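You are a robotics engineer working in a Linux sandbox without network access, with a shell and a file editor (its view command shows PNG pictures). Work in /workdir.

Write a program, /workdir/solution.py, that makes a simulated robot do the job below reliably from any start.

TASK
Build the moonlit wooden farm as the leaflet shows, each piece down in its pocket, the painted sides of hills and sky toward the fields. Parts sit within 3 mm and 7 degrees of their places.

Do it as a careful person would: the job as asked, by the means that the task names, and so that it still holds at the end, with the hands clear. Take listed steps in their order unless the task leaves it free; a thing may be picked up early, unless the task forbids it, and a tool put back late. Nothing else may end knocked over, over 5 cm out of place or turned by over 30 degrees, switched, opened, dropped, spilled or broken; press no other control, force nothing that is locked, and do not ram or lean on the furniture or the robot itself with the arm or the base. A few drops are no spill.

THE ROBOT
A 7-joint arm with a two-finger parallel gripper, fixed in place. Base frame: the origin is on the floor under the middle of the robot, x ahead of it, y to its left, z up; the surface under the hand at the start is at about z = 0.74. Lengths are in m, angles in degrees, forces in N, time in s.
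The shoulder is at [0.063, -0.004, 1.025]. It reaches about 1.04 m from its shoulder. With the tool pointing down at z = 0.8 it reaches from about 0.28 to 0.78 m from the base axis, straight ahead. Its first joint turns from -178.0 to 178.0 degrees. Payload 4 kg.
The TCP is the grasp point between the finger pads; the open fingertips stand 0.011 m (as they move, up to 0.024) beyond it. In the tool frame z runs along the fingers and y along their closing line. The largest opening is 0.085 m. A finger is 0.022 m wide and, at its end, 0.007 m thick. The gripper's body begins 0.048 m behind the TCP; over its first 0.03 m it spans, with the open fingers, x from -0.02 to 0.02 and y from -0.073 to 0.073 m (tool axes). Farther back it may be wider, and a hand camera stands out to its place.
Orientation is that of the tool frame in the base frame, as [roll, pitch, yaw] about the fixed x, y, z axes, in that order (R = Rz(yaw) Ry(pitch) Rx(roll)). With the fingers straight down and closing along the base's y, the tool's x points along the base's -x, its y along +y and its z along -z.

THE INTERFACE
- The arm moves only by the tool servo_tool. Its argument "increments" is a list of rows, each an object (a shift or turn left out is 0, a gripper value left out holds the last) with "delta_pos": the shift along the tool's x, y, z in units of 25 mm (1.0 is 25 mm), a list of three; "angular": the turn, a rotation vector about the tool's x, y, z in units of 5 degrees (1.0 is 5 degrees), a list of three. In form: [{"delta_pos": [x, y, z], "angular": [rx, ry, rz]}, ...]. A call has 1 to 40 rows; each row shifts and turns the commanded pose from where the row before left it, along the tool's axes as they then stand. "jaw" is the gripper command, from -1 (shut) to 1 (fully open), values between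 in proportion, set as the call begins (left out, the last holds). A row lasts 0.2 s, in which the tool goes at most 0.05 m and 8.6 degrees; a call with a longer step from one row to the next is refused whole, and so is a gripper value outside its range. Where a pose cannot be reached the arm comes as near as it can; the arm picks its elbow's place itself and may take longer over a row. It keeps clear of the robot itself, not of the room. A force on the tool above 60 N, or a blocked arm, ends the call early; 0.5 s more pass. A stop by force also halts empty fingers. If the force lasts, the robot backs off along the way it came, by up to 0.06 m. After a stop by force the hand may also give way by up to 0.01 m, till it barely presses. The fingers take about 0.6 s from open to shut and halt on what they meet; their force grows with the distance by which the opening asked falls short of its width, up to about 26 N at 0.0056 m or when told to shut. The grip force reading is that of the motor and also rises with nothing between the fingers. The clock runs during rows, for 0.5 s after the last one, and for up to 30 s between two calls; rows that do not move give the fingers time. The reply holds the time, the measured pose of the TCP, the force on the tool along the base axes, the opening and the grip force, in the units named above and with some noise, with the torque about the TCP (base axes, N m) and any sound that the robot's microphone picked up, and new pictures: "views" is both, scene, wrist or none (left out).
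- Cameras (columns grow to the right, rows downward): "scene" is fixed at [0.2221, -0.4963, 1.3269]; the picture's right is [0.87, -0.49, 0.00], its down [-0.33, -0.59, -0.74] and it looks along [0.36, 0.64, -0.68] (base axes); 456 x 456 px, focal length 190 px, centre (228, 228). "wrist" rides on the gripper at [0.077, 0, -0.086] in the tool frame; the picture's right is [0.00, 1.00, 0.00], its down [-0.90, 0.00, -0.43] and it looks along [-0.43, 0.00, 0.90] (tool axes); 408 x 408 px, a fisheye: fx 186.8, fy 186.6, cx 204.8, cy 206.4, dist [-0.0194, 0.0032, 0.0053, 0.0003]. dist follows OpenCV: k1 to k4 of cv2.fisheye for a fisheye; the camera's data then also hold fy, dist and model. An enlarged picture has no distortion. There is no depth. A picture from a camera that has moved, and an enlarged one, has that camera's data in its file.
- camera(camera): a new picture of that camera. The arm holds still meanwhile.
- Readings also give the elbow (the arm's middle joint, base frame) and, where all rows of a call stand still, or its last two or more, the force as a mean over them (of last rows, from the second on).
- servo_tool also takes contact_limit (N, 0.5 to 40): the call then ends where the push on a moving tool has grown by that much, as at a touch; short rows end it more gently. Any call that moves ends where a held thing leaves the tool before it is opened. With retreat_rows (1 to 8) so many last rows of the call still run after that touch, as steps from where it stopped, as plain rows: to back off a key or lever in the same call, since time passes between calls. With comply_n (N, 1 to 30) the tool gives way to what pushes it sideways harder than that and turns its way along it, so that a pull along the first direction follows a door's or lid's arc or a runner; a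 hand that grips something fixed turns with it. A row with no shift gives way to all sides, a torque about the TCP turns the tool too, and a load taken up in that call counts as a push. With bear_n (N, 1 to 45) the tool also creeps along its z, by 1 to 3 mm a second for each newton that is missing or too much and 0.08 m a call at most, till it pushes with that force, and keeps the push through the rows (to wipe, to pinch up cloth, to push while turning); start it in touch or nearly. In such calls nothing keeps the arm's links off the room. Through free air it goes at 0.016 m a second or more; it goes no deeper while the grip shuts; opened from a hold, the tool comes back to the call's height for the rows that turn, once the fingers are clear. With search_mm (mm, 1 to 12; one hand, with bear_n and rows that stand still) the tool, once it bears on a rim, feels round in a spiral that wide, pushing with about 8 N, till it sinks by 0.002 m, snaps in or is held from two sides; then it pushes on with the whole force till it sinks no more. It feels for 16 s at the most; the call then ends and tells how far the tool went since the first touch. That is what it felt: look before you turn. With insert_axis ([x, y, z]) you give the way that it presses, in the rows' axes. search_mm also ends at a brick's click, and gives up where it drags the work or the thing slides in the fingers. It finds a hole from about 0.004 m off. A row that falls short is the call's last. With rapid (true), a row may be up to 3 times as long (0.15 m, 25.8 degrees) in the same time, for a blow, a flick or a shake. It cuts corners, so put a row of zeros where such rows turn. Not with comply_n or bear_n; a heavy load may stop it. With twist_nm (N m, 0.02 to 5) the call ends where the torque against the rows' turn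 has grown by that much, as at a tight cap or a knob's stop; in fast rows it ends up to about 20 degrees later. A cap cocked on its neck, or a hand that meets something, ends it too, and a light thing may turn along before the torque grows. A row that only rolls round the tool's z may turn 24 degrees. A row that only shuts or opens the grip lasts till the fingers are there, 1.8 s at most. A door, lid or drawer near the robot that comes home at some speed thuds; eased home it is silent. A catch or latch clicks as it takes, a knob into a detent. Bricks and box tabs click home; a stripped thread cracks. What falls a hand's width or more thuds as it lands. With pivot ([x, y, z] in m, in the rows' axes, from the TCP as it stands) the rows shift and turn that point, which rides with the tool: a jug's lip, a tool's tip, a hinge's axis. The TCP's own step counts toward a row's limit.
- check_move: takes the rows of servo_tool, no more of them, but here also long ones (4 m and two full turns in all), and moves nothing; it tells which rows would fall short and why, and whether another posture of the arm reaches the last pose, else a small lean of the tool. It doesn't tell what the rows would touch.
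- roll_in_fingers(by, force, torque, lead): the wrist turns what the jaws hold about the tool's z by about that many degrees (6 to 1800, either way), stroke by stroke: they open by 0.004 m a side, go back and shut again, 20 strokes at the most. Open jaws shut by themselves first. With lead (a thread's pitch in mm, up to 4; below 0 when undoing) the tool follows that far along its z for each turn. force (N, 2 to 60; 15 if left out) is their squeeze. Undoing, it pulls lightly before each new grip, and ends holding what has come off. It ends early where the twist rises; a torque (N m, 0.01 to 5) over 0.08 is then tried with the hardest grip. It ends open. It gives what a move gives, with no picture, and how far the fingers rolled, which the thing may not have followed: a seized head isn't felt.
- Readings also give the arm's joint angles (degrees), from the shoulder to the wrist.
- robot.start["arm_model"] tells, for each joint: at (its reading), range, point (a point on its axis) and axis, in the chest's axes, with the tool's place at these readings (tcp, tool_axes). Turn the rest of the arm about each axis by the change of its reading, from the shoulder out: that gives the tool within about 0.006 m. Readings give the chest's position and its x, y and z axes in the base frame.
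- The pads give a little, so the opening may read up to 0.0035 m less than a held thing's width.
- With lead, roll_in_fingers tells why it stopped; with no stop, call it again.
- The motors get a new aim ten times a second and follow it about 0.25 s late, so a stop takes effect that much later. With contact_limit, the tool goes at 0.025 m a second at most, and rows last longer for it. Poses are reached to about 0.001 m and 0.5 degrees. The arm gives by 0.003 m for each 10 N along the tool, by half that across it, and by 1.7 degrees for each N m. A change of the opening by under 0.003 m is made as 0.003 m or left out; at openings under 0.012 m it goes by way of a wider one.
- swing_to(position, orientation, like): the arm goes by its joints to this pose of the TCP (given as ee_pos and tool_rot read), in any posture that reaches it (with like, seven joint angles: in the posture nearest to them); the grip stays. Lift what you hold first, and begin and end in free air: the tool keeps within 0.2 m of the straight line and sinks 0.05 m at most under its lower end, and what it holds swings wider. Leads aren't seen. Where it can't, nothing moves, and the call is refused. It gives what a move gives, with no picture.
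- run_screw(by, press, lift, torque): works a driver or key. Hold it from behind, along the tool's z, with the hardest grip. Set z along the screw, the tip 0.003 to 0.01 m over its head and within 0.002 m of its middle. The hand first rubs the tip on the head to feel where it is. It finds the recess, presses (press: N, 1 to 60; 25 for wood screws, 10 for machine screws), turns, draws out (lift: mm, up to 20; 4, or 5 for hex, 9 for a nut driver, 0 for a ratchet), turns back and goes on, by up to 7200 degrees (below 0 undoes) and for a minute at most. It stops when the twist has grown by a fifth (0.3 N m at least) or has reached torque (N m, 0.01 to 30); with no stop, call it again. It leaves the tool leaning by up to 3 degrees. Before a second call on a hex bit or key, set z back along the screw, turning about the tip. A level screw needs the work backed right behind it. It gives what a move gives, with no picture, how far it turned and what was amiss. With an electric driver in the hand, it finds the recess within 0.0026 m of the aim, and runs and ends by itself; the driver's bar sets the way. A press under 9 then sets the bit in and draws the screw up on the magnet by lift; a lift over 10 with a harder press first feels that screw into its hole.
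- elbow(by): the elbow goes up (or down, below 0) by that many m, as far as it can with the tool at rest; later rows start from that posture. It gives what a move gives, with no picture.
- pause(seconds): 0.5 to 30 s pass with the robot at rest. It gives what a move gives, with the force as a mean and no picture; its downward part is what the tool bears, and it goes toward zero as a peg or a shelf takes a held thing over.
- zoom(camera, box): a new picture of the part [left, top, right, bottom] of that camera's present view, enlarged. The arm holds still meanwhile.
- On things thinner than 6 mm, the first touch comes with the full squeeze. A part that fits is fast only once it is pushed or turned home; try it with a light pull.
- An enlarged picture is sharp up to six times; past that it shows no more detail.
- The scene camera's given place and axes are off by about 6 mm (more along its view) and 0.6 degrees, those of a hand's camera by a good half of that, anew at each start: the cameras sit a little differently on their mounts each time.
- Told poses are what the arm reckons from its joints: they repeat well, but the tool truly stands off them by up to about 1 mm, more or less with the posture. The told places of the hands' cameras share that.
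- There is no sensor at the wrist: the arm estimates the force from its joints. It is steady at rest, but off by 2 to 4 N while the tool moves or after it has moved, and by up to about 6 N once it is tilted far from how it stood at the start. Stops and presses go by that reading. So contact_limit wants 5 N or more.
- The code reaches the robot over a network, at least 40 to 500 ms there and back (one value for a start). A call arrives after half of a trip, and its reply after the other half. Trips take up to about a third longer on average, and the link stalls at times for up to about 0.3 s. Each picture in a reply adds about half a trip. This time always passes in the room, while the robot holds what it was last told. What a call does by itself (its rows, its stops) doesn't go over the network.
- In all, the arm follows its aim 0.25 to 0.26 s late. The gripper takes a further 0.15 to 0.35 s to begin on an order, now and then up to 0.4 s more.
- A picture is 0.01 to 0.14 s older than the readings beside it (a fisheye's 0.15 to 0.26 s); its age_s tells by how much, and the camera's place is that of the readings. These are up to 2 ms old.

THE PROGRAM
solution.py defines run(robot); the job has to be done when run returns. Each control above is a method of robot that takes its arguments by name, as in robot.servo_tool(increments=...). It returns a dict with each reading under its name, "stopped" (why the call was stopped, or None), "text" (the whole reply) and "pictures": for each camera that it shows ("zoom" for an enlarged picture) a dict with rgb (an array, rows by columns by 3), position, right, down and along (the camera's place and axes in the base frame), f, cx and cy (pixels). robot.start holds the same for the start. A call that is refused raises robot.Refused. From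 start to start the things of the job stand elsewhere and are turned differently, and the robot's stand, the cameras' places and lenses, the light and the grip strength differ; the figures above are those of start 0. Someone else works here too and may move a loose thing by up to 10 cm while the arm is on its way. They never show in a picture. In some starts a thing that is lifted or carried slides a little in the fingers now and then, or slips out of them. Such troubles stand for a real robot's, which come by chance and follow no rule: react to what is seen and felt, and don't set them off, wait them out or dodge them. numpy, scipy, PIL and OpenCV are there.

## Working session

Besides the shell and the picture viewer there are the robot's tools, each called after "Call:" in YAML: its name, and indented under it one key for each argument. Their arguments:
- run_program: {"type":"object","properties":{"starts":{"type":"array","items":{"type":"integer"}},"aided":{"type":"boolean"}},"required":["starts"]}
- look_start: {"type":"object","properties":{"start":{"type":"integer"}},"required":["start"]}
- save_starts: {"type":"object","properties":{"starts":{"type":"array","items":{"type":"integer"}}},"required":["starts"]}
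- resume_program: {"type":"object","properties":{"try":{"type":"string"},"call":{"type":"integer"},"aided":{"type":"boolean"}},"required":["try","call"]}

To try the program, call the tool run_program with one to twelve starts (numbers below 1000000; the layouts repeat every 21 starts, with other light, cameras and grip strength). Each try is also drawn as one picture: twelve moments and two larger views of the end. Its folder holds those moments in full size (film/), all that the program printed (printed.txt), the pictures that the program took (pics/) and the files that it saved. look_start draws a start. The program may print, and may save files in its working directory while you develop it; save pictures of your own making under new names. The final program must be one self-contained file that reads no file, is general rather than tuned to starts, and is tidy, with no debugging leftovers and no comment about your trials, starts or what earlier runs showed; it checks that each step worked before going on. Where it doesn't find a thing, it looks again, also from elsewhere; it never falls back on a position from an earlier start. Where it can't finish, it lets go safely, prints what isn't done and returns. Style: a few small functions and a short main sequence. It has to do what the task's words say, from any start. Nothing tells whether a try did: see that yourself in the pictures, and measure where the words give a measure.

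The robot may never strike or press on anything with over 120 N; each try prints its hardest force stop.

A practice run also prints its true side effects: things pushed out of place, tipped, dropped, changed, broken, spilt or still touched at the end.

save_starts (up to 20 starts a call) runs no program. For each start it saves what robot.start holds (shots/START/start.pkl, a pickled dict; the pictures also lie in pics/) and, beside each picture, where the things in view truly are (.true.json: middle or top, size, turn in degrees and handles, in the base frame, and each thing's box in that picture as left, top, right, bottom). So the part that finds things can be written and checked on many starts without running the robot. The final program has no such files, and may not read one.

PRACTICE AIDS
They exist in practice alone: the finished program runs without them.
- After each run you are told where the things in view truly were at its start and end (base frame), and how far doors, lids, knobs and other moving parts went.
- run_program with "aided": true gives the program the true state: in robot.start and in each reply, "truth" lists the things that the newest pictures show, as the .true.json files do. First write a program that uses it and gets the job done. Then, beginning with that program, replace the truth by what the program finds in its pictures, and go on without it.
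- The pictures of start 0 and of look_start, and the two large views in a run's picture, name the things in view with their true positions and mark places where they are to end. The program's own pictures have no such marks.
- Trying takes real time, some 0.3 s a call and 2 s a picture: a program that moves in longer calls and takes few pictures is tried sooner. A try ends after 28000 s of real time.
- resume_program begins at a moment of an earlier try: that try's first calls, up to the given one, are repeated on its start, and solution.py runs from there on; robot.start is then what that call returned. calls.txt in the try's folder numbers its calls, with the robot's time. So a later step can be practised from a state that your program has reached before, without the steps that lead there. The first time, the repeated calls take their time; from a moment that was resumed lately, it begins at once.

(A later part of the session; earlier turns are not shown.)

```bash
cd /workdir; cat src/45_pieces.py src/47_scene.py src/60_plan.py src/70_setup.py
```

```text
# ---------------------------------------------------------------- pieces in pictures

def outline(shape, pose, view):
    """For each painted solid: its paint, its points on the piece's silhouette, their pixels and normals."""
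    polygons = []
    for _, corners in shape.solids:
        pixels = view.project(apply(pose, corners))
        order = cv2.convexHull(pixels.astype(np.float32), returnPoints=False).ravel()
        sides = np.roll(pixels[order], -1, 0) - pixels[order]
        normals = unit(sides[:, ::-1] * (1, -1))
        polygons.append((corners[np.r_[order, order[0]]], np.linalg.norm(sides, axis=1), normals,
                         (normals * pixels[order]).sum(1)))
    spacing = max(2, max(2 * MM, shape.radius / 25) / view.pixel_size(apply(pose, shape.middle)))
    for (paint, _), (corners, lengths, normals, _) in zip(shape.solids, polygons):
        ends = np.r_[0, np.cumsum(lengths)]
        along = np.linspace(0, ends[-1], min(300, int(ends[-1] / spacing) + 3))[1:-1]
        points = np.transpose([np.interp(along, ends, column) for column in corners.T])
        pixels, outward = view.project(apply(pose, points)), normals[np.searchsorted(ends, along) - 1]
        free = np.all([((pixels + outward) @ sides.T > limits).any(1) for _, _, sides, limits in polygons], 0)
        free &= view.shows(pixels) & view.shows(pixels + 3 * outward)
        if paint != "wood" and free.any():
            yield paint, points[free], pixels[free], outward[free]


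def find_edges(shape, pose, view, ground, reach):
    """The silhouette's points in sight, their normals, and how many pixels out the edge truly is (or NaN)."""
    span = max(3, reach * MM / view.pixel_size(apply(pose, shape.middle)))
    steps = np.arange(-span - 3, span + 3, 0.25)
    found = [(np.zeros((0, 3)), np.zeros((0, 2)), np.zeros(0))]
    for paint, points, pixels, normals in outline(shape, pose, view):
        lines = pixels[:, None] + steps[:, None] * normals[:, None]
        match, colour = cv2.blur(sample(view.paints[paint], lines), (7, 1)), sample(view.rgb, lines)
        drop = (match[:, :-24] - match[:, 24:]).clip(0)
        strength = drop * np.linalg.norm(colour[:, 15:-9] - colour[:, 9:-15], axis=-1)
        rows, best = np.arange(len(lines)), (strength / (1 + (steps[12:-12] / span) ** 2)).argmax(1)
        peak = (strength - 0.6 * strength[rows, best, None]).clip(1e-9) * (np.abs(steps[12:-12] - steps[best + 12, None]) < 2)
        offsets = np.where((drop[rows, best] > 0.2) & (strength[rows, best] > 2), peak @ steps[12:-12] / peak.sum(1), np.nan)
        inside, spots = pixels - 2 * normals, apply(pose, points)
        covered = (sample(view.painted, inside) > 0.7) & (match.max(1) < 0.5)
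        in_sight = ~covered & (spots[:, 2] > ground.at(spots) - 3 * MM)
        found.append((points[in_sight], normals[in_sight], offsets[in_sight]))
    return [np.concatenate(column) for column in zip(*found)]


def fit_piece(shape, pose, views, ground, play, reaches=(6, 4, 3, 2, 1.5), axes=np.eye(3)):
    """Adjusts a piece's pose to its silhouettes, within a play (mm, degrees) along and about the axes."""
    pivot, step = frame(axes, apply(pose, shape.middle)), np.zeros(7)

    def moved(step):
        return pivot @ nudge(step) @ inverse(pivot) @ pose

    for reach in reaches:
        equations = [np.zeros((0, 9))]
        for view in views:
            points, normals, offsets = find_edges(shape, moved(step), view, ground, reach)
            size = view.pixel_size(pivot[:3, 3]) / MM
            pixels = view.project(np.array([apply(moved(step + 0.1 * change), points) for change in np.eye(7)]))
            slopes = np.c_[((pixels[:6] - pixels[6]) * normals).sum(-1).T * size / 0.1, np.ones(len(points))]
            noise = np.full(len(points), np.hypot(0.15, 0.4 * size))
            equations.append(np.c_[slopes, offsets * size + slopes[:, :6] @ step[:6], noise][~np.isnan(offsets)])
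        slopes, wanted, noise = np.split(np.vstack(equations), (7, 8), axis=1)
        for _ in range(4):
            misfit = (slopes @ step[:, None] - wanted) / np.maximum(0.25 * reach, 2 * noise)
            weighted = slopes / (1 + misfit ** 2) / (4 * noise ** 2)
            step = np.linalg.solve(weighted.T @ slopes + np.diag(1 / np.r_[play, 0.3] ** 2), weighted.T @ wanted).ravel()
    return moved(step)


def likeness(shape, pose, views, ground):
    """How well the views show the piece in this pose, by its outline and its paints (0 to 1)."""
    edges, paints = [np.zeros(3)], [np.zeros(10)]
    for view in views:
        offsets = find_edges(shape, pose, view, ground, 2)[2]
        edges.append(np.nan_to_num(np.exp(-(offsets / np.hypot(1.2, MM / view.pixel_size(pose[:3, 3]))) ** 2)))
        match = np.full(view.hidden.shape, np.nan, np.float32)
        solids = [(paint, ground.cut(apply(pose, corners))) for paint, corners in shape.solids]
        for paint, corners in sorted(solids, key=lambda solid: -np.linalg.norm(solid[1].mean(0) - view.pose[:3, 3])):
            np.copyto(match, view.paints[paint], where=view.silhouette([corners]) > view.hidden)
        paints.append(match[(match > 0.4) | (match >= 0) & (view.painted < 0.7)] > 0.4)
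    return np.concatenate(edges).mean() * np.concatenate(paints).mean()


def showing(views, shape, pose):
    return [view for view in views if view.shows(view.project(apply(pose, shape.points))).mean() > 0.25]


def guesses(shape, view, taken, ground, attitudes):
    """For each patch of the piece's paint outside the taken area: a rough score and the pose that covers it best."""
    match = np.where((view.hidden > 0) | (taken > 0), 0.4, view.paints[shape.paint]).astype(np.float32)
    patches = cv2.morphologyEx((match > 0.55).astype(np.uint8), cv2.MORPH_OPEN, np.ones((4, 4)))
    solids = [corners for paint, corners in shape.solids if paint == shape.paint]
    middle = np.vstack(solids).mean(0)
    for (left, top, width, height, area), centre in zip(*(part[1:] for part in cv2.connectedComponentsWithStats(patches)[2:])):
        size = view.pixel_size(view.on_level(centre, TABLE_Z))
        if not 0.25 * np.prod(np.sort(shape.size)[:2]) < area * size ** 2 < 40 * shape.radius ** 2:
            continue
        floor, border = ground.at(view.on_level(centre, TABLE_Z + BOARD_TOP)), int(2 * shape.radius / size)
        gains = cv2.copyMakeBorder(match - 0.5, *[border] * 4, cv2.BORDER_CONSTANT, value=-0.1)
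        gains, tried = gains[top:top + height + 2 * border, left:left + width + 2 * border], []
        for attitude in attitudes:
            level = floor - apply(attitude, shape.points - middle)[:, 2].min()
            pose = shift(*view.on_level(centre, level)) @ attitude @ shift(*-middle)
            polygons = [view.project(apply(pose, corners)) for corners in solids]
            corner, extent = np.vstack(polygons).min(0), np.ptp(np.vstack(polygons), axis=0).astype(int) + 1
            mask = filled(np.minimum(extent[::-1], gains.shape), [pixels - corner for pixels in polygons])
            _, gain, _, at = cv2.minMaxLoc(cv2.matchTemplate(gains, mask, cv2.TM_CCORR))
            spot = view.on_level(centre - corner + at + (left - border, top - border), level)
            tried.append((gain / max(area, mask.sum()), shift(*spot) @ attitude @ shift(*-middle)))
        yield max(tried, key=lambda guess: guess[0])


def fit_resting(shape, pose, views, ground, lean):
    """The likeness and pose of a piece that rests on something, leaning by up to about so many degrees."""
    views = showing(views, shape, pose)
    pose = fit_piece(shape, pose, views, ground, (20, 20, 5, lean, lean, 15), (8, 8, 5, 3))
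    corners = apply(pose, shape.points)
    levels = np.sort(ground.at(corners))
    gaps = corners[:, 2].min() - levels[np.diff(levels, prepend=0) > 3 * MM]
    if pose[2, 2] > 0.99 and ground.at(pose[:3, 3]) > TABLE_Z + 2 * MAT_TOP:
        gaps = np.r_[gaps, gaps[-1] + shape.sink]
    poses = [fit_piece(shape, shift(z=-gap) @ pose, views, ground, (20, 20, 0.4, lean, lean, 15), (5, 3, 1.5))
             for gap in [*gaps[gaps < 14 * MM]] + [0] * int(gaps[-1] > 5 * MM)]
    return max(((likeness(shape, pose, views, ground), pose) for pose in poses), key=lambda find: find[0])


def find_piece(shape, views, taken, ground, enough=1.0):
    """The likeness and the pose of the best match for a piece; standing counts as likelier than fallen or leaning."""
    best = (0.0, None)
    for fallen, rest in enumerate(shape.rests):
        attitudes = [turn(Z, yaw) @ rest for yaw in range(0, 360 if fallen else 360 // (shape.folds or 360), 15)]
        rough = [guess for view, mask in zip(views, taken) for guess in guesses(shape, view, mask, ground, attitudes)]
        for _, pose in sorted(rough, key=lambda guess: -guess[0])[:4]:
            flips = (0, 180) if fallen or shape.folds == 1 else [0]
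            for flip, lean in itertools.product(flips, (0.01, 10)):
                score, fitted = fit_resting(shape, about(apply(pose, shape.middle), turn(Z, flip)) @ pose, views, ground, lean)
                best = max(best, (score - 0.04 * bool(fallen) - 0.005 * lean, fitted), key=lambda find: find[0])
            if best[0] > enough:
                return best
    return best


# ---------------------------------------------------------------- what stands where

def kind(place):
    return "tree" if place.endswith("tree") else place


class Piece:
    def __init__(self, name):
        self.name, self.shape, self.pose = name, SHAPES[name], None

    def solids(self):
        return [] if self.pose is None else [apply(self.pose, corners) for _, corners in self.shape.solids]

    @property
    def middle(self):
        return apply(self.pose, self.shape.middle)


class Scene:
    """The board, its surroundings and the pieces, as far as they have been seen."""

    def __init__(self, board, views):
        self.board, self.mat, self.leaflet = board, find_mat(views, board), find_leaflet(views, board)
        self.pieces = [Piece(name) for name in sorted([*SHAPES, "tree", "tree"], key=lambda name: -SHAPES[name].radius)]
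        self.seated = {}
        self.ground = Relief([self.mat, apply(board, BOARD)])
        front = apply(inverse(board), self.mat)[:, 0].min() / MM - 40
        self.table = apply(board, box((front, front + 650), (-600, 600), (-29, 20)))
        self.search(views, self.pieces[:1])
        sky = self.pieces[0]
        if sky.pose is not None:
            self.ground = Relief([apply(frame(board[:3, :3], (*sky.middle[:2], TABLE_Z + RACK_TOP)), RACK)], self.ground)
            sky.pose = None

    def seat(self, place):
        """The pose in which a piece sits home in that place."""
        if place in STACKED:
            return self.seated[STACKED[place][0]].pose @ shift(z=STACKED[place][1] * MM)
        x, y, *size = POCKETS[place]
        return self.board @ shift(x * MM, y * MM, -SHAPES[kind(place)].sink) @ turn(Z, sum(size[2:]))

    def relief(self, *without):
        return Relief([self.leaflet] + [solid for piece in self.pieces if piece not in without for solid in piece.solids()],
                      self.ground)

    def search(self, views, pieces, enough=0.7):
        """Looks in the views for those of the pieces whose place isn't known."""
        for piece in pieces:
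            if piece.pose is None:
                known = [self.leaflet] + [solid for other in self.pieces for solid in other.solids()]
                taken = [cv2.dilate(view.silhouette(known), np.ones((5, 5))) + 1 - view.silhouette([self.table]) for view in views]
                score, pose = find_piece(piece.shape, views, taken, self.ground, enough)
                piece.pose = pose if score > 0.35 else None
                piece.score = score; keep('find', piece.name, pose, views)  # DEV
                if enough > 0.7 or score < 0.55: note('  find', piece.name, score, None if pose is None else (vec(inverse(self.board) @ pose)[:3], round(angle(Z, pose[:3, 2]))))  # DEV


# ---------------------------------------------------------------- choosing a grasp

Plan = namedtuple("Plan", "cost grasp width target")
PICK_ROOM, RELEASE_ROOM = 8 * MM, 5 * MM


def grasps(shape, pose, lean):
    """The ways to hold a piece with the hand leaning so far at most, as lists of variants of one direction.

    A variant is a cost, the tool's pose in the piece's frame, and the width.
    """
    level = np.degrees(np.arctan2(pose[2, 1], pose[2, 0])) * (pose[2, 2] < 0.999)
    sides = (90, 270) if shape.folds else level + np.arange(0, 360, 15)
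    for (yaw, width, y, z), side, pitch in itertools.product(shape.holds, sides, (-5, 5, *range(-180, 180, 10))):
        tool = shift(0, y * MM, z * MM) @ turn(Z, yaw + side) @ DOWN @ turn(Y, pitch)
        if angle(-Z, (pose @ tool)[:3, 2]) < lean and abs((pose @ tool)[2, 1]) < (0.6 if shape.folds else 0.2):
            yield sorted(((0.3 * (12 - bite) ** 2 + 5 * abs(aside), tool @ shift(aside * MM, 0, bite * MM - fingertips(width * MM)),
                           width * MM) for bite in (12, 8, 4.5, 2.5, 0) for aside in (0, 6, -6)), key=lambda variant: variant[0])


def plan_move(arm, relief, shape, pose, targets, lean):
    """The easiest way to take a piece and put it at one of the targets, the hand leaning so far at most there; or None."""
    cramped, reachable = {}, {}

    def tightness(tool, gap):
        key = (tool.round(3) + 0).tobytes(), gap
        if key not in cramped:
            points = apply(tool, hand_points(gap))
            cramped[key] = next((cost for around, cost in ((1, np.inf), (2, 50), (4, 20), (7, 7))
                                 if (points[:, 2] - relief.at(points, around)).min() < 1.2 * MM), 0)
        return cramped[key]

    def reaches(tool):
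        key = (tool.round(2) + 0).tobytes()
        if key not in reachable:
            reachable[key] = all(arm.posture(shift(z=rise) @ tool) is not None for rise in (0.04, 0))
        return reachable[key]

    ways = []
    for variants in grasps(shape, pose, 65):
        pick = pose @ variants[0][1]
        first = arm.twist(pick)
        for target in targets:
            place = target @ variants[0][1]
            if -place[2, 2] > np.cos(np.radians(lean + 1)):
                last = arm.twist(place)
                turning = 0.12 * abs(last - first) + 0.04 * abs(first - arm.state["joint angles"][6]) + (first ** 4 + last ** 4) / 70 ** 4
                leaning = 100 * (1 + pick[2, 2] + abs(pick[2, 1])) + 120 * (1 + place[2, 2]) + 0.7 * angle(-Z, place[:3, 2])
                ways.append((turning + leaning, variants, target))
    best = Plan(np.inf, None, None, None)
    for effort, variants, target in sorted(ways, key=lambda way: way[0]):
        for cost, grasp, width in variants:
            if effort + cost < best.cost and tightness(pose @ grasp, width + PICK_ROOM) < np.inf:
                cost += effort + tightness(pose @ grasp, width + PICK_ROOM) + tightness(target @ grasp, width + RELEASE_ROOM)
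                if cost < best.cost and reaches(pose @ grasp) and reaches(target @ grasp):
                    best = Plan(cost, grasp, width, target)
    return best if best.cost < np.inf else None


# ---------------------------------------------------------------- getting to know the table

SURVEY = [(-0.1, -0.33), (-0.1, -0.11), (-0.1, 0.11), (-0.1, 0.33), (0.15, 0.33), (0.15, 0.11), (0.13, -0.11), (0.13, -0.33)]
FIXED = [0.01] * 6


def fly(arm, target):
    """Goes to a pose through free air, twisting the hand first, and comes to rest."""
    arm.twist_to(arm.twist(target))
    if arm.move(target, rest=3):
        raise Failed("the arm was stopped")


def find_board(arm, eye):
    fly(arm, frame(arm.aim[:3, :3], (*arm.aim[:2, 3], TABLE_Z + 0.34)))
    for reach, bearing in itertools.product((0.47, 0.58), (-20, 30, -60, 70)):
        fly(arm, eye.vantage(apply(turn(Z, bearing), (reach, 0, TABLE_Z)), 0.45 * Z))
        view = eye.zoom(match_board(eye.wide())[:3, 3], 0.15)
        board, _, share = fit_board([view], match_board(view), eye.mount, (5, 4, 2), (10, 10, 10, 1, 1, 3), FIXED)
        if share > 0.7:
            return board
    raise Failed("the board is not in sight")


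def calibrate(arm, eye, board):
    """Finds how the camera truly sits, from tilted, shifted and turned views of the board; returns the board's pose."""
    centre, views = board[:3, 3], []
    tilted = [eye.vantage(centre, board[:3, :3] @ offset) for offset in ((0, 0.13, 0.2), (0.12, 0, 0.2), (0, -0.13, 0.2))]
    level = [arm.pose_at(np.r_[apply(board, (0, y, z)), 0, 0, 0, twist])
             for y, z, twist in ((-0.13, 0.2, 0), (0.13, 0.2, 0), (0, 0.2, 0), (0, 0.1, 110), (0, 0.1, -110), (0, 0.1, 0))]
    fly(arm, shift(z=0.12) @ level[2])
    for index, pose in enumerate(tilted + level):
        fly(arm, pose)
        views.append(eye.zoom(centre, 0.1) if index < 6 else eye.zoom(centre + 0.02 * pose[:3, 0], 0.06))
    for some, reaches in ((views[:6], (5, 4, 3)), (views, (4, 3, 2, 1, 1))):
        board, eye.mount, share = fit_board(some, board, eye.mount, reaches, (10, 10, 2, 0.1, 0.1, 2), (4, 4, 4, 0.5, 0.5, 0.5))
    note("CAL", share, vec(eye.mount), vec(board))  # DEV
    if share < 0.7:
        raise Failed("the camera could not be calibrated")
    fly(arm, shift(z=0.12) @ level[2])
    return shift(*board[:3, 3]) @ turn(Z, np.degrees(np.arctan2(board[1, 0], board[0, 0])))


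def survey(arm, eye, board, spots):
    """Views from high above these spots of the board's plane."""
    views = []
    for x, y in spots:
        fly(arm, eye.vantage(apply(board, (x, y, -0.02)), 0.42 * Z))
        views.append(eye.zoom(apply(board, (x, y, -0.02)), 0.22))
    return views


def explore(arm, eye):
    """Finds the board, sets the camera's mount and colours, and finds the pieces."""
    board = calibrate(arm, eye, find_board(arm, eye))
    views = survey(arm, eye, board, SURVEY)
    colours = np.vstack([view.raw[::4, ::4].reshape(-1, 3) for view in views])
    eye.gain = 190 / np.median(colours[(colours.min(1) > 100) & (colours.max(1) < 1.3 * colours.min(1))], 0)
    for view in views:
        view.balance(eye.gain)
    scene = Scene(board, views)
    scene.search(views, scene.pieces)
    return scene
```

```bash
cd /workdir; cat src/50_arm.py dev/hook.py dev/util.py dev/build.py
```

```text
# ---------------------------------------------------------------- the arm

DOWN = turn(X, 180)


def jaw(gap):
    return float(np.clip(gap / 0.0425 - 1, -1, 1))


def fingertips(gap):
    """How far the fingertips stand beyond the TCP at this opening."""
    return np.sqrt(0.057 ** 2 - (gap / 2 - 0.005) ** 2) - 0.0325


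def finger_links(gap):
    """The fingers in the tool's frame, as solids between two rectangles each."""
    tip, half = fingertips(gap) / MM, gap / 2 / MM
    levels = [(11, half, half + 7, tip), (11.5, half, half + 7, tip - 5), (12, half, half + 13.5, tip - 6),
              (12, half, half + 14, tip - 38), (20, half, half + 31, tip - 46), (20, 0, 64 + 0.3 * half, -58 - 0.6 * half),
              (20, 0, 50 + 0.5 * half, -100)]
    cuts = [box((-x, x), (inner, outer), [z]) for x, inner, outer, z in levels]
    return [np.vstack(pair) * (1, side, 1) for pair in zip(cuts, cuts[1:]) for side in (1, -1)]


@functools.lru_cache(None)
def hand_points(gap):
    """Points all over the fingers, the cameras and the wrist."""
    cameras = [box((-57, 102), (-19, 19), (-122, -82)), box((35, 82), (-47, 47), (-168, -135))]
    points = [ring(39 if behind < 170 else 48, -behind) * MM for behind in (*range(100, 200, 10), *range(200, 360, 25))]
    for corners in finger_links(gap) + cameras:
        grid = corners.reshape(2, 2, 2, 3)
        for _ in range(3):
            count = 2 + int(np.abs(grid[1] - grid[0]).max() / (5 * MM if corners[:, 2].max() > -0.03 else 10 * MM))
            grid = np.linspace(grid[0], grid[1], count, axis=2)
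        points.append(grid[np.pad(np.zeros(np.array(grid.shape[:3]) - 2, bool), 1, constant_values=True)])
    return np.vstack(points)


class Arm:
    """Moves the tool between poses and knows which poses it can reach."""

    def __init__(self, robot):
        self.robot, self.state = robot, robot.start
        self.aim = self.pose
        model = robot.start["arm_model"]
        chest = frame(np.transpose(robot.start["chest axes"]), robot.start["chest position"])
        self.rest, self.limits = np.radians(model["at"]), np.radians(model["range"]) + (0.07, -0.07)
        self.hinges, self.axes = apply(chest, model["point"]), unit(np.array(model["axis"]) @ chest[:3, :3].T)
        self.tool = chest @ frame(np.transpose(model["tool_axes"]), model["tcp"])

    @property
    def pose(self):
        return frame(Rotation.from_euler("xyz", self.state["tool_rot"], degrees=True).as_matrix(), self.state["ee_pos"])

    def forward(self, joints):
        """The tool's pose and the Jacobian at these joint angles."""
        chain, hinges, axes = np.eye(4), [], []
        for hinge, axis, change in zip(self.hinges, self.axes, joints - self.rest):
            hinges.append(apply(chain, hinge))
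            axes.append(chain[:3, :3] @ axis)
            rotation = cv2.Rodrigues(axis * change)[0]
            chain = chain @ frame(rotation, hinge - rotation @ hinge)
        pose = chain @ self.tool
        return pose, np.vstack([np.cross(axes, pose[:3, 3] - hinges).T, 0.3 * np.transpose(axes)])

    def twist(self, pose):
        """How far the hand is turned from having its camera on the side away from the robot."""
        heading = np.degrees(np.arctan2(pose[1, 0] + pose[0, 1], pose[0, 0] - pose[1, 1]))
        return (heading - self.bearing(pose[:3, 3]) + 180) % 360 - 180

    def coordinates(self, pose):
        """A pose as position, lean from the vertical, and twist."""
        return np.r_[pose[:3, 3], unit(np.cross(-Z, pose[:3, 2])) * angle(-Z, pose[:3, 2]), self.twist(pose)]

    def pose_at(self, where):
        return shift(*where[:3]) @ turn(where[3:6], 1) @ turn(Z, self.bearing(where[:3]) + where[6]) @ DOWN

    def bearing(self, point):
        return np.degrees(np.arctan2(*(point - self.hinges[0])[1::-1]))

    def posture(self, pose):
        """Joint angles (degrees) that reach the pose with the elbow up, or None."""
        joints = np.radians([self.bearing(pose[:3, 3]), 35, 0, 80, 0, 65, self.twist(pose)])
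        ease = np.array([1, 1, 0.2, 1, 1, 1, 1])
        for _ in range(25):
            reached, jacobian = self.forward(joints)
            error = np.r_[pose[:3, 3] - reached[:3, 3], 0.3 * cv2.Rodrigues(pose[:3, :3] @ reached[:3, :3].T)[0].ravel()]
            if np.linalg.norm(error) < MM:
                inside = (joints > self.limits[:, 0]).all() and (joints < self.limits[:, 1]).all()
                return np.degrees(joints) if inside and joints[3] > np.radians(14) else None
            jacobian = jacobian * ease
            step = jacobian.T @ np.linalg.solve(jacobian @ jacobian.T + 1e-4 * np.eye(6), error) * ease
            joints = joints + step * min(1, 0.5 / np.abs(step).max())
        return None

    def way(self, start, end, pace):
        """The poses, a row apart, on a way that eases in and out and is straight but for rounding the robot's base."""
        a, b = self.coordinates(start), self.coordinates(end)
        base = self.hinges[0, :2]
        nearest = min(np.linalg.norm(a[:2] - base), np.linalg.norm(b[:2] - base), 0.27)
        for count in itertools.count(max(1, int(apart(start, end)[0] / pace), int(apart(start, end)[1] / 8))):
            speeds = np.minimum(np.minimum(np.arange(count), np.arange(count)[::-1]) + 1, 3)
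            stops = a + (b - a) * (np.cumsum(speeds) / speeds.sum())[:, None]
            stops[:, :2] = base + unit(stops[:, :2] - base) * np.linalg.norm(stops[:, :2] - base, axis=1)[:, None].clip(nearest)
            poses = [self.pose_at(stop) for stop in stops]
            if (np.array([apart(p, q) for p, q in zip([start] + poses, poses)]) <= (pace, 8.2)).all():
                return poses

    def move(self, *targets, pace=45 * MM, rest=0, **options):
        """Goes through the targets and rests for some rows. Returns why it was stopped, or None."""
        poses = [self.aim]
        for target in targets:
            poses += self.way(poses[-1], target, pace)
        steps = [inverse(p) @ q for p, q in zip(poses, poses[1:])] + [np.eye(4)] * rest
        rows = [{"delta_pos": (step[:3, 3] / 0.025).tolist(),
                 "angular": (Rotation.from_matrix(step[:3, :3]).as_rotvec(degrees=True) / 5).tolist()} for step in steps]
        for first in range(0, len(rows), 40):
            self.state = self.robot.servo_tool(increments=rows[first:first + 40], **options)
            if self.state["stopped"] or "out of reach" in self.state["text"]: note("  STOP", self.state["stopped"], self.state["wrist_force"], [l for l in self.state["text"].split("\n") if l.split(":")[0] not in self.state])  # DEV
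            if self.state["stopped"]:
                break
        distance, degrees = apart(self.pose, poses[-1])
        self.aim = poses[-1] if distance < 2.5 * MM and degrees < 1 and not self.state["stopped"] else self.pose
        return self.state["stopped"]

    def trim(self, target, **options):
        """Goes to a target close by, making up for how far the tool stands off its aim."""
        self.aim = self.pose
        return self.move(target, **options)

    def needs_swing(self, twist):
        return abs(twist - self.twist(self.aim)) > 45 or abs(self.state["joint angles"][2]) > 22

    def twist_to(self, twist):
        """Makes a large twist on the spot by the joints, which also brings the elbow back up."""
        target = self.pose_at(np.r_[self.coordinates(self.aim)[:6], twist])
        joints = self.posture(target) if self.needs_swing(twist) else None
        if joints is None:
            return
        try:
            self.state = self.robot.swing_to(
                position=target[:3, 3].tolist(), like=joints.tolist(),
                orientation=Rotation.from_matrix(target[:3, :3]).as_euler("xyz", degrees=True).tolist())
        except self.robot.Refused:
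            return
        self.aim = self.pose if self.state["stopped"] else target

    def grip(self, gap):
        self.move(rest=1, jaw=jaw(gap))
        return self.state["finger_gap"]


class Eye:
    """The hand camera."""

    def __init__(self, arm):
        self.arm, self.lens = arm, View(arm.robot.start["pictures"]["wrist"])
        self.place = inverse(arm.pose) @ self.lens.told
        self.mount, self.gain = np.eye(4), 1.0

    def view(self, picture):
        view = View(picture, self.mount, self.gain)
        view.hidden = view.silhouette([apply(self.arm.pose, link) for link in finger_links(self.arm.state["finger_gap"])])
        return view

    def wide(self):
        return self.view(self.arm.robot.camera(camera="wrist")["pictures"]["wrist"])

    def zoom(self, point, radius):
        """An enlarged picture of what lies within radius of the point."""
        camera = self.arm.pose @ self.place @ self.mount
        middle = self.lens.project(point, camera)
        half = np.clip(0.9 * self.lens.focal[0] * np.arctan(radius / np.linalg.norm(point - camera[:3, 3])), 30, 110)
        middle = middle.clip(half, len(self.lens.rgb) - half)
        box = np.r_[middle - half, middle + half].round().astype(int).tolist()
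        return self.view(self.arm.robot.zoom(camera="wrist", box=box)["pictures"]["zoom"])

    def vantage(self, point, offset, twist=0.0):
        """The tool pose that puts the camera at point + offset, with the point well clear of the fingers."""
        lean = unit(np.cross(Z, offset)) * angle(Z, offset)
        return self.arm.pose_at(np.r_[point + offset, lean, twist]) @ turn(Y, 15) @ shift(*-self.place[:3, 3])


import pickle as _pickle, time as _time, os as _os, builtins as _b, traceback as _tb
np.set_printoptions(suppress=True, precision=1, linewidth=200)
LOG, KEEP, CTX = [], [], {}
def _logged(method):
    def wrapped(self, *a, **k):
        v = method(self, *a, **k); CTX['arm'] = self.arm
        LOG.append(dict(told=v.told, pose=v.pose, focal=v.focal, centre=v.centre, distortion=v.distortion, gain=self.gain, tool=self.arm.pose, args=a,
                        gap=self.arm.state['finger_gap'], time=self.arm.state['time'], q=self.arm.state['joint angles'], png=cv2.imencode('.png', v.raw)[1]))
        v.index = len(LOG) - 1
        return v
    return wrapped
Eye.zoom, Eye.wide = _logged(Eye.zoom), _logged(Eye.wide)
def dump(**extra): _pickle.dump(dict(log=LOG, keep=KEEP, **extra), open('log.pkl', 'wb'))
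def vec(T): return np.r_[T[:3,3]*1000,Rotation.from_matrix(T[:3,:3]).as_rotvec(degrees=True)]
def note(*a):
    with open('out.txt', 'a') as f: _b.print('%5.0f v%-3d' % (CTX['arm'].state['time'] if CTX else 0, len(LOG) - 1), *[('%.2f' % x if isinstance(x, (float, np.floating)) else x) for x in a], file=f)
def keep(tag, name, pose, views): KEEP.append((tag, name, pose, [v.index for v in views]))
_run = run
def run(robot):
    try: _run(robot)
    except Exception: note(_tb.format_exc()); print('CRASH', _tb.format_exc()[-400:])
    note('END cpu', _time.process_time()); dump()
import sys,pickle,time,json,glob,types;sys.path.insert(0,'/workdir/dev')
from core import *
from mont import mont
np.set_printoptions(suppress=True,precision=2,linewidth=200)
def load(run):
    d=pickle.load(open(f'/workdir/runs/{run}/log.pkl','rb'));V=[]
    for i,l in enumerate(d['log']):
        v=View.__new__(View);v.__dict__.update(l);v.raw=cv2.imdecode(l['png'],1);v.hidden=np.zeros(v.raw.shape[:2],np.float32);v.rgb=(v.raw*l['gain']).astype(np.float32);v.index=i;V.append(v)
    return V,d
def vec(T): return np.r_[T[:3,3]*1000,Rotation.from_matrix(T[:3,:3]).as_rotvec(degrees=True)]
def bgr(v,txt=None):
    im=np.ascontiguousarray(v.rgb.clip(0,255).astype(np.uint8)[:,:,::-1])
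    if txt is not None: cv2.putText(im,str(txt),(5,20),0,.7,(0,255,255),2)
    return im
def truth(s):
    T={}
    for c in('scene','wrist'):
        for x in json.load(open(f'/workdir/shots/{s%21}/pics/000_{c}.true.json'))['things']: T[x['name'],tuple(x['centre'])]=x
    return list(T.values())
def true_board(s):
    sky=[x for x in truth(s) if 'sky' in x['name']][0]
    return shift(*sky['centre'][:2],.769)@turn(Z,sky['yaw']+90)@shift(-.118,-.28)
def fake_arm(s=0): return Arm(types.SimpleNamespace(start=pickle.load(open(f'/workdir/shots/{s}/start.pkl','rb'))))
NAMES={'night sky panel':'sky','olive hill panel':'olive hill','wide green hill':'wide hill','narrow green hill':'narrow hill','wooden moon':'moon','wooden tree':'tree','green field tile':'green tile','red field tile':'red tile','olive field tile':'olive tile','wooden barn':'barn','barn roof':'barn roof','wooden farmhouse':'farmhouse','farmhouse roof':'farmhouse roof','wooden chimney':'chimney','wooden silo':'silo','silo dome':'dome','wooden pumpkin':'pumpkin'}
def load13(s):
    V,d=load(f'013_start{s}');B,M=pickle.load(open('/workdir/dev/cal13.pkl','rb'))[s]
    px=np.vstack([v.raw[::4,::4].reshape(-1,3) for v in V[10:18]]).astype(float);g=190/np.median(px[(px.min(1)>110)&(px.max(1)<1.3*px.min(1))],0)
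    for v in V: v.pose=v.told@M;v.gain=g;v.balance(g)
    return V,B,M
S13=(0,1,2,4,7,8,10,13,14,15)

def load78():
    M=nudge([-2.3,-.8,-3.5,0,.05,-.12]);o={}
    for n in '78':
        for i,l in enumerate(pickle.load(open(f'/workdir/runs/00{n}_start0/log.pkl','rb'))):
            if l['tag'] not in('hand','multi'): v=o[f'{n}.{i}']=View(l['pic'],M,190/np.array([191.9,192.6,194.0]));v.tag=l['tag']
    return o
PC=dict(green=(120,160,0),leaf=(0,255,0),olive=(0,220,220),orange=(0,140,255),brown=(30,60,130),red=(0,0,255),navy=(255,0,0),grey=(200,0,200),white=(255,255,255),wood=(70,70,70))
def labels(v):
    im=np.zeros(v.rgb.shape,np.uint8)
    for n,c in PC.items(): im[v.paints[n]>.5]=c
    return im
def draw(im,v,shape,pose,col=(255,255,0),k=1):
    for _,_,px,_ in outline(shape,pose,v):
        for u in px: cv2.circle(im,tuple(((u+.5)*k-.5).round().astype(int)),0 if k<2 else 1,col,-1)
    return im
def cmp_truth(s,name,pose):
    c=apply(pose,SHAPES[name].middle);T=[x for x in truth(s) if NAMES[x['name']]==name]
    if not T: return ''
    x=min(T,key=lambda x:np.linalg.norm(c-x['centre']));return 'err %s tilt %d'%(((c-x['centre'])*1000).round(1),x['tilt'])
import sys,glob,re
src=''.join(open(f).read() for f in sorted(glob.glob('/workdir/src/*.py')))
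clean=''.join(l for l in src.splitlines(True) if not l.rstrip().endswith('# DEV'))
open('/workdir/dev/core.py','w').write(clean)
extra=''.join(open(f'/workdir/dev/{f}.py').read() for f in sys.argv[1:] if f!='final')
if len(sys.argv)>1: open('/workdir/solution.py','w').write((src.rstrip()+'\n\n\n'+extra) if extra else clean.rstrip()+'\n')
```

```bash
cd /workdir; wc runs/014_*/out.txt; cut -c1-190 runs/014_start4/out.txt | head -120
```

```text
  1703  23479 122421 runs/014_start13/out.txt
   361   4786  25021 runs/014_start4/out.txt
  2064  28265 147442 total
   78 v10  CAL 0.95 [ 1.3  0.8 -2.2  0.1  0.4  0.1] [424.7  -3.3 769.4  -0.1   0.1   0. ]
  119 v18  STEP green tile
  153 v20    inspect green tile 2 0.76 [ 0.5 -0.4  0.  -0.  -0.   0.2]
  153 v20    find green tile 0.76 (array([-135.6,  289.9,  -20.1]), 0)
  153 v20    plan direct 23.51 [-0.   0.  33.1] pitch 0.00 tilt 0.00
  157 v21    hover 0.72 [ 0.1  0.   0.1 -0.   0.  -0.1]
  163 v21    grip 29.90 30.00 [ 0.6  0.6 -0.8  0.1  0.1 -0. ]
  169 v22    inhand 0.54 0.68 mid [-0.8 -0.4  0.1] rot [-0.   0.6 -0.1] gap 29.90
  169 v23    board 1.00 [0.04, -0.34, -0.0, -0.0, -0.0, 0.0]
  174 v23    over [-0.21, 0.07, 0.1] [-0.3  0.4  0.4] j3 4.80
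  177 v23    STOP stopped in row 9: the force on the tool changed by as much as was asked; the commanded pose now lies on the row's line, as far along as the tool got [0.1, 0.8, 1.5] []
  177 v23    down [ 0.2 -0.2 -0.1] [0.1, 0.8, 1.5]
  181 v24    seat 0.81 [-0.3 -0.1  0.4 -0.  -0.1 -0.2]
  181 v24  STEP red tile
  181 v24    inspect red tile 0 0.00 [ 0.   0.  -0.7  0.   0.   0. ]
  181 v24    find red tile 0.00 None
  181 v24    FAILED the red tile is not where it was
  181 v24  STEP red tile
  225 v32    inspect red tile 0 0.00 [ 0.   0.  -0.8  0.   0.   0. ]
  225 v32    find red tile 0.00 None
  225 v32    FAILED the red tile is not where it was
  225 v32  STEP red tile
  271 v40    inspect red tile 0 0.00 [ 0.   0.  -0.8  0.   0.   0. ]
  271 v40    find red tile 0.00 None
  271 v40    FAILED the red tile is not where it was
  271 v40  STEP red tile
  318 v48    inspect red tile 0 0.00 [ 0. -0. -1.  0.  0.  0.]
  318 v48    find red tile 0.00 None
  318 v48    FAILED the red tile is not where it was
  318 v48  STEP red tile
  363 v56    inspect red tile 0 0.00 [ 0. -0. -1.  0.  0.  0.]
  363 v56    find red tile 0.00 None
  363 v56    FAILED the red tile is not where it was
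  363 v56  STEP olive tile
  376 v58    inspect olive tile 2 0.89 [ 0.1 -0.9 -0.7 -0.   0.  -0.1]
  376 v58    find olive tile 0.89 (array([-134.6,  140.2,  -20.3]), 0)
  376 v58    plan direct 22.83 [ 0.  -0.  33.1] pitch 0.00 tilt 0.00
  380 v59    hover 0.79 [ 0.2  0.   0.4 -0.   0.  -0.1]
  386 v59    grip 29.90 30.00 [-0.1 -0.6  0.3  0.1 -0.4 -0. ]
  391 v60    inhand 0.65 0.75 mid [-0.5 -0.2  0.1] rot [-0.1  0.9 -0. ] gap 29.90
  391 v61    board 0.99 [0.15, 0.38, 0.0, 0.0, 0.0, -0.0]
  395 v61    over [0.14, -0.14, -0.11] [-0.1  0.  -0.3] j3 -10.70
  397 v61    STOP stopped in row 6: the force on the tool changed by as much as was asked; the commanded pose now lies on the row's line, as far along as the tool got [1.0, -0.7, 3.1] []
  397 v61    down [0.1 0.  7.1] [1.0, -0.7, 3.1]
  404 v61    STOP stopped in row 3: it sank and bears again, or is held from two sides; the commanded pose is now the measured one [0.8, 1.1, 0.5] []
  404 v61    SEARCH [-0.6 -1.4  0.2] [0.8, 1.1, 0.5] []
  408 v62    seat 0.91 [-0.4 -0.1 -0.5 -0.1 -0.6  0.5]
  408 v62  STEP farmhouse
  416 v64    inspect farmhouse 2 0.72 [ 0.2 -0.5 -0.4  0.  -0.  -0.1]
  416 v64    find farmhouse 0.72 (array([ -50.1, -280.5,  -19.6]), 0)
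  416 v64    plan direct 6.50 [ 0.  -0.  35.9] pitch 0.00 tilt 0.00
  420 v65    hover 0.78 [ 0.1 -0.  -0.  -0.   0.   0. ]
  427 v65    grip 26.10 26.00 [ 0.4 -0.2 -0.2 -0.1 -0.2 -0.4]
  432 v66    inhand 0.75 0.87 mid [-0.1  0.1  0.8] rot [-0.  -0.3  0. ] gap 26.10
  432 v67    board 0.99 [-0.64, -0.31, -0.0, 0.01, 0.0, 0.2]
  437 v67    over [-0.21, 0.2, 0.09] [-0.3  0.  -0.5] j3 1.30
  440 v67    down [0.9 0.5 0.4] [-1.5, -1.3, 6.4]
  445 v68    seat 0.90 [ 0.2  0.   0.2 -0.2  0.4  0. ]
  445 v68  STEP barn
  462 v70    inspect barn 2 0.84 [ 0.1 -1.1 -0.4  0.   0.   0.3]
  462 v70    find barn 0.78 (array([-153.1, -100.4,  -20. ]), 1)
  462 v70    plan direct 10.92 [ 0.  -1.  35.9] pitch 5.00 tilt 0.01
  466 v71    hover 0.77 [-0.2 -0.   0.2 -0.  -0.  -0.2]
  473 v71    grip 26.10 26.00 [-0.3  0.3 -0.6 -0.3  0.1  0.1]
  479 v72    inhand 0.71 0.87 mid [-0.2  0.   1. ] rot [-0.2  0.6  0. ] gap 26.10
  479 v72    SLID
  479 v73    board 0.93 [-0.02, -0.89, -0.0, -0.0, 0.0, -0.11]
  484 v73    over [0.32, 0.05, -0.15] [ 0.5 -0.1  0.6] j3 -3.70
  487 v73    STOP stopped in row 9: the force on the tool changed by as much as was asked; the commanded pose now lies on the row's line, as far along as the tool got [1.9, -0.8, 0.7] []
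  487 v73    down [ 0.2 -0.6 -0.4] [1.9, -0.8, 0.7]
  491 v74    seat 0.90 [ 0.2 -0.2 -1.1 -0.2  0.4  0.1]
  491 v74  STEP pumpkin
  507 v76    inspect pumpkin 2 0.90 [ 1.3 -0.   0.9  0.  -0.   3.6]
  507 v76    find pumpkin 0.90 (array([  -6.4, -359.1,  -19.1]), 0)
  507 v76    plan direct 14.82 [ 0.   0.  35.9] pitch 0.00 tilt 0.01
  511 v77    hover 0.83 [ 0.   0.1  0.2  0.   0.  -0.1]
  518 v77    grip 26.40 27.00 [ 0.1 -0.5 -0.5 -0.2  0.1 -0. ]
  525 v78    inhand 0.65 0.89 mid [ 0.6 -0.3  0.3] rot [-0.  -1.5  0. ] gap 26.40
  525 v78    SLID
  525 v79    board 0.99 [-0.04, 0.15, 0.0, 0.0, 0.0, 0.04]
  530 v79    over [0.23, 0.16, 0.17] [-0.1  0.6  0.3] j3 -11.50
  532 v79    STOP stopped in row 5: the force on the tool changed by as much as was asked; the commanded pose now lies on the row's line, as far along as the tool got [2.0, 0.3, -0.1] []
  532 v79    down [0.2 0.  6.8] [2.0, 0.3, -0.1]
  550 v79    SEARCH [-0.2  3.1 -1.5] [-2.3, 3.1, 7.9] []
  555 v80    seat 0.89 [ 1.4  0.6 -0.7 -0.4  0.4 -0.1]
  555 v80  STEP silo
  564 v82    inspect silo 2 0.91 [ 1.  -0.3  0.1 -0.  -0.   7.7]
  564 v82    find silo 0.92 (array([   3.3, -406. ,  -20.5]), 0)
  564 v82    plan direct 2.80 [-0.   0.  48.2] pitch 0.00 tilt 0.01
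  568 v83    hover 0.81 [ 0.  -0.1  0.3 -0.   0.  -2.2]
  575 v83    grip 22.00 22.00 [ 0.1  0.2 -0.2  0.  -0.1 -0.1]
  581 v84    inhand 0.54 0.75 mid [ 0.3 -0.4  0.4] rot [ 0.4 -2.3  0. ] gap 22.00
  581 v84    SLID
  581 v85    board 0.97 [-1.27, 0.85, -0.0, -0.0, 0.0, -0.16]
  586 v85    over [0.08, 0.46, 0.03] [-0.3  0.7 -0.9] j3 -18.70
  589 v85    down [-0.3 -0.3 -0.4] [0.0, -0.6, 2.6]
  593 v86    seat 0.89 [-0.2 -0.  -1.8 -0.5  0.9 -0. ]
  593 v86  STEP dome
  604 v88    inspect dome 2 0.88 [ 0.8 -0.2  0.2 -0.   0.   2.1]
  604 v88    find dome 0.88 (array([-162.2, -328.9,  -20.5]), 0)
  604 v88    plan direct 19.47 [ 0.   0.  26.4] pitch 0.00 tilt 0.01
  608 v89    hover 0.87 [ 0.  -0.1  0.   0.   0.  -0.4]
  615 v89    grip 25.50 26.00 [-0.2 -0.1 -1.  -0.3 -0.1  0.3]
  621 v90    inhand 0.73 0.80 mid [-0.  -0.4  0.2] rot [0.1 0.2 0. ] gap 25.50
  621 v91    board 0.98 [-0.53, -0.42, -0.0, -0.0, 0.0, -0.06]
  626 v91    over [-0.19, 0.04, 0.22] [-0.2  0.2  0.2] j3 -14.40
  628 v91    down [-0.1  0.2 -0.6] [0.5, 0.3, 3.7]
  632 v92    seat 0.91 [ 0.3  0.4 -1.7  0.3 -0.1  0. ]
  632 v92  STEP farmhouse roof
  648 v94    inspect farmhouse roof 2 0.91 [-0.7 -0.4  0.2  0.   0.   0.1]
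  648 v94    find farmhouse roof 0.91 (array([  81. , -220.9,  -19.6]), 0)
  648 v94    plan direct 10.45 [-0.  -0.  21.7] pitch 0.00 tilt 0.01
  652 v95    hover 0.90 [-0.  -0.1 -0.1  0.   0.  -0. ]
  659 v95    grip 56.00 56.00 [ 0.1 -0.3 -0.   0.1  0.3  0.4]
  665 v96    inhand 0.57 0.27 mid [1.7 0.2 0.2] rot [-0.1  3.6 -0. ] gap 56.00
  665 v97    board 0.98 [0.62, 1.6, -0.0, 0.0, 0.0, -0.11]
  669 v97    over [-0.31, -0.1, 0.09] [-0.2  0.2  0.4] j3 -4.70
  672 v97    STOP stopped in row 6: the force on the tool changed by as much as was asked; the commanded pose now lies on the row's line, as far along as the tool got [0.0, 0.3, 1.6] []
  672 v97    down [-0.7  0.   4.7] [0.0, 0.3, 1.6]
  686 v97    SEARCH [-10.2   2.2   0.8] [3.1, -10.2, 8.6] []
```

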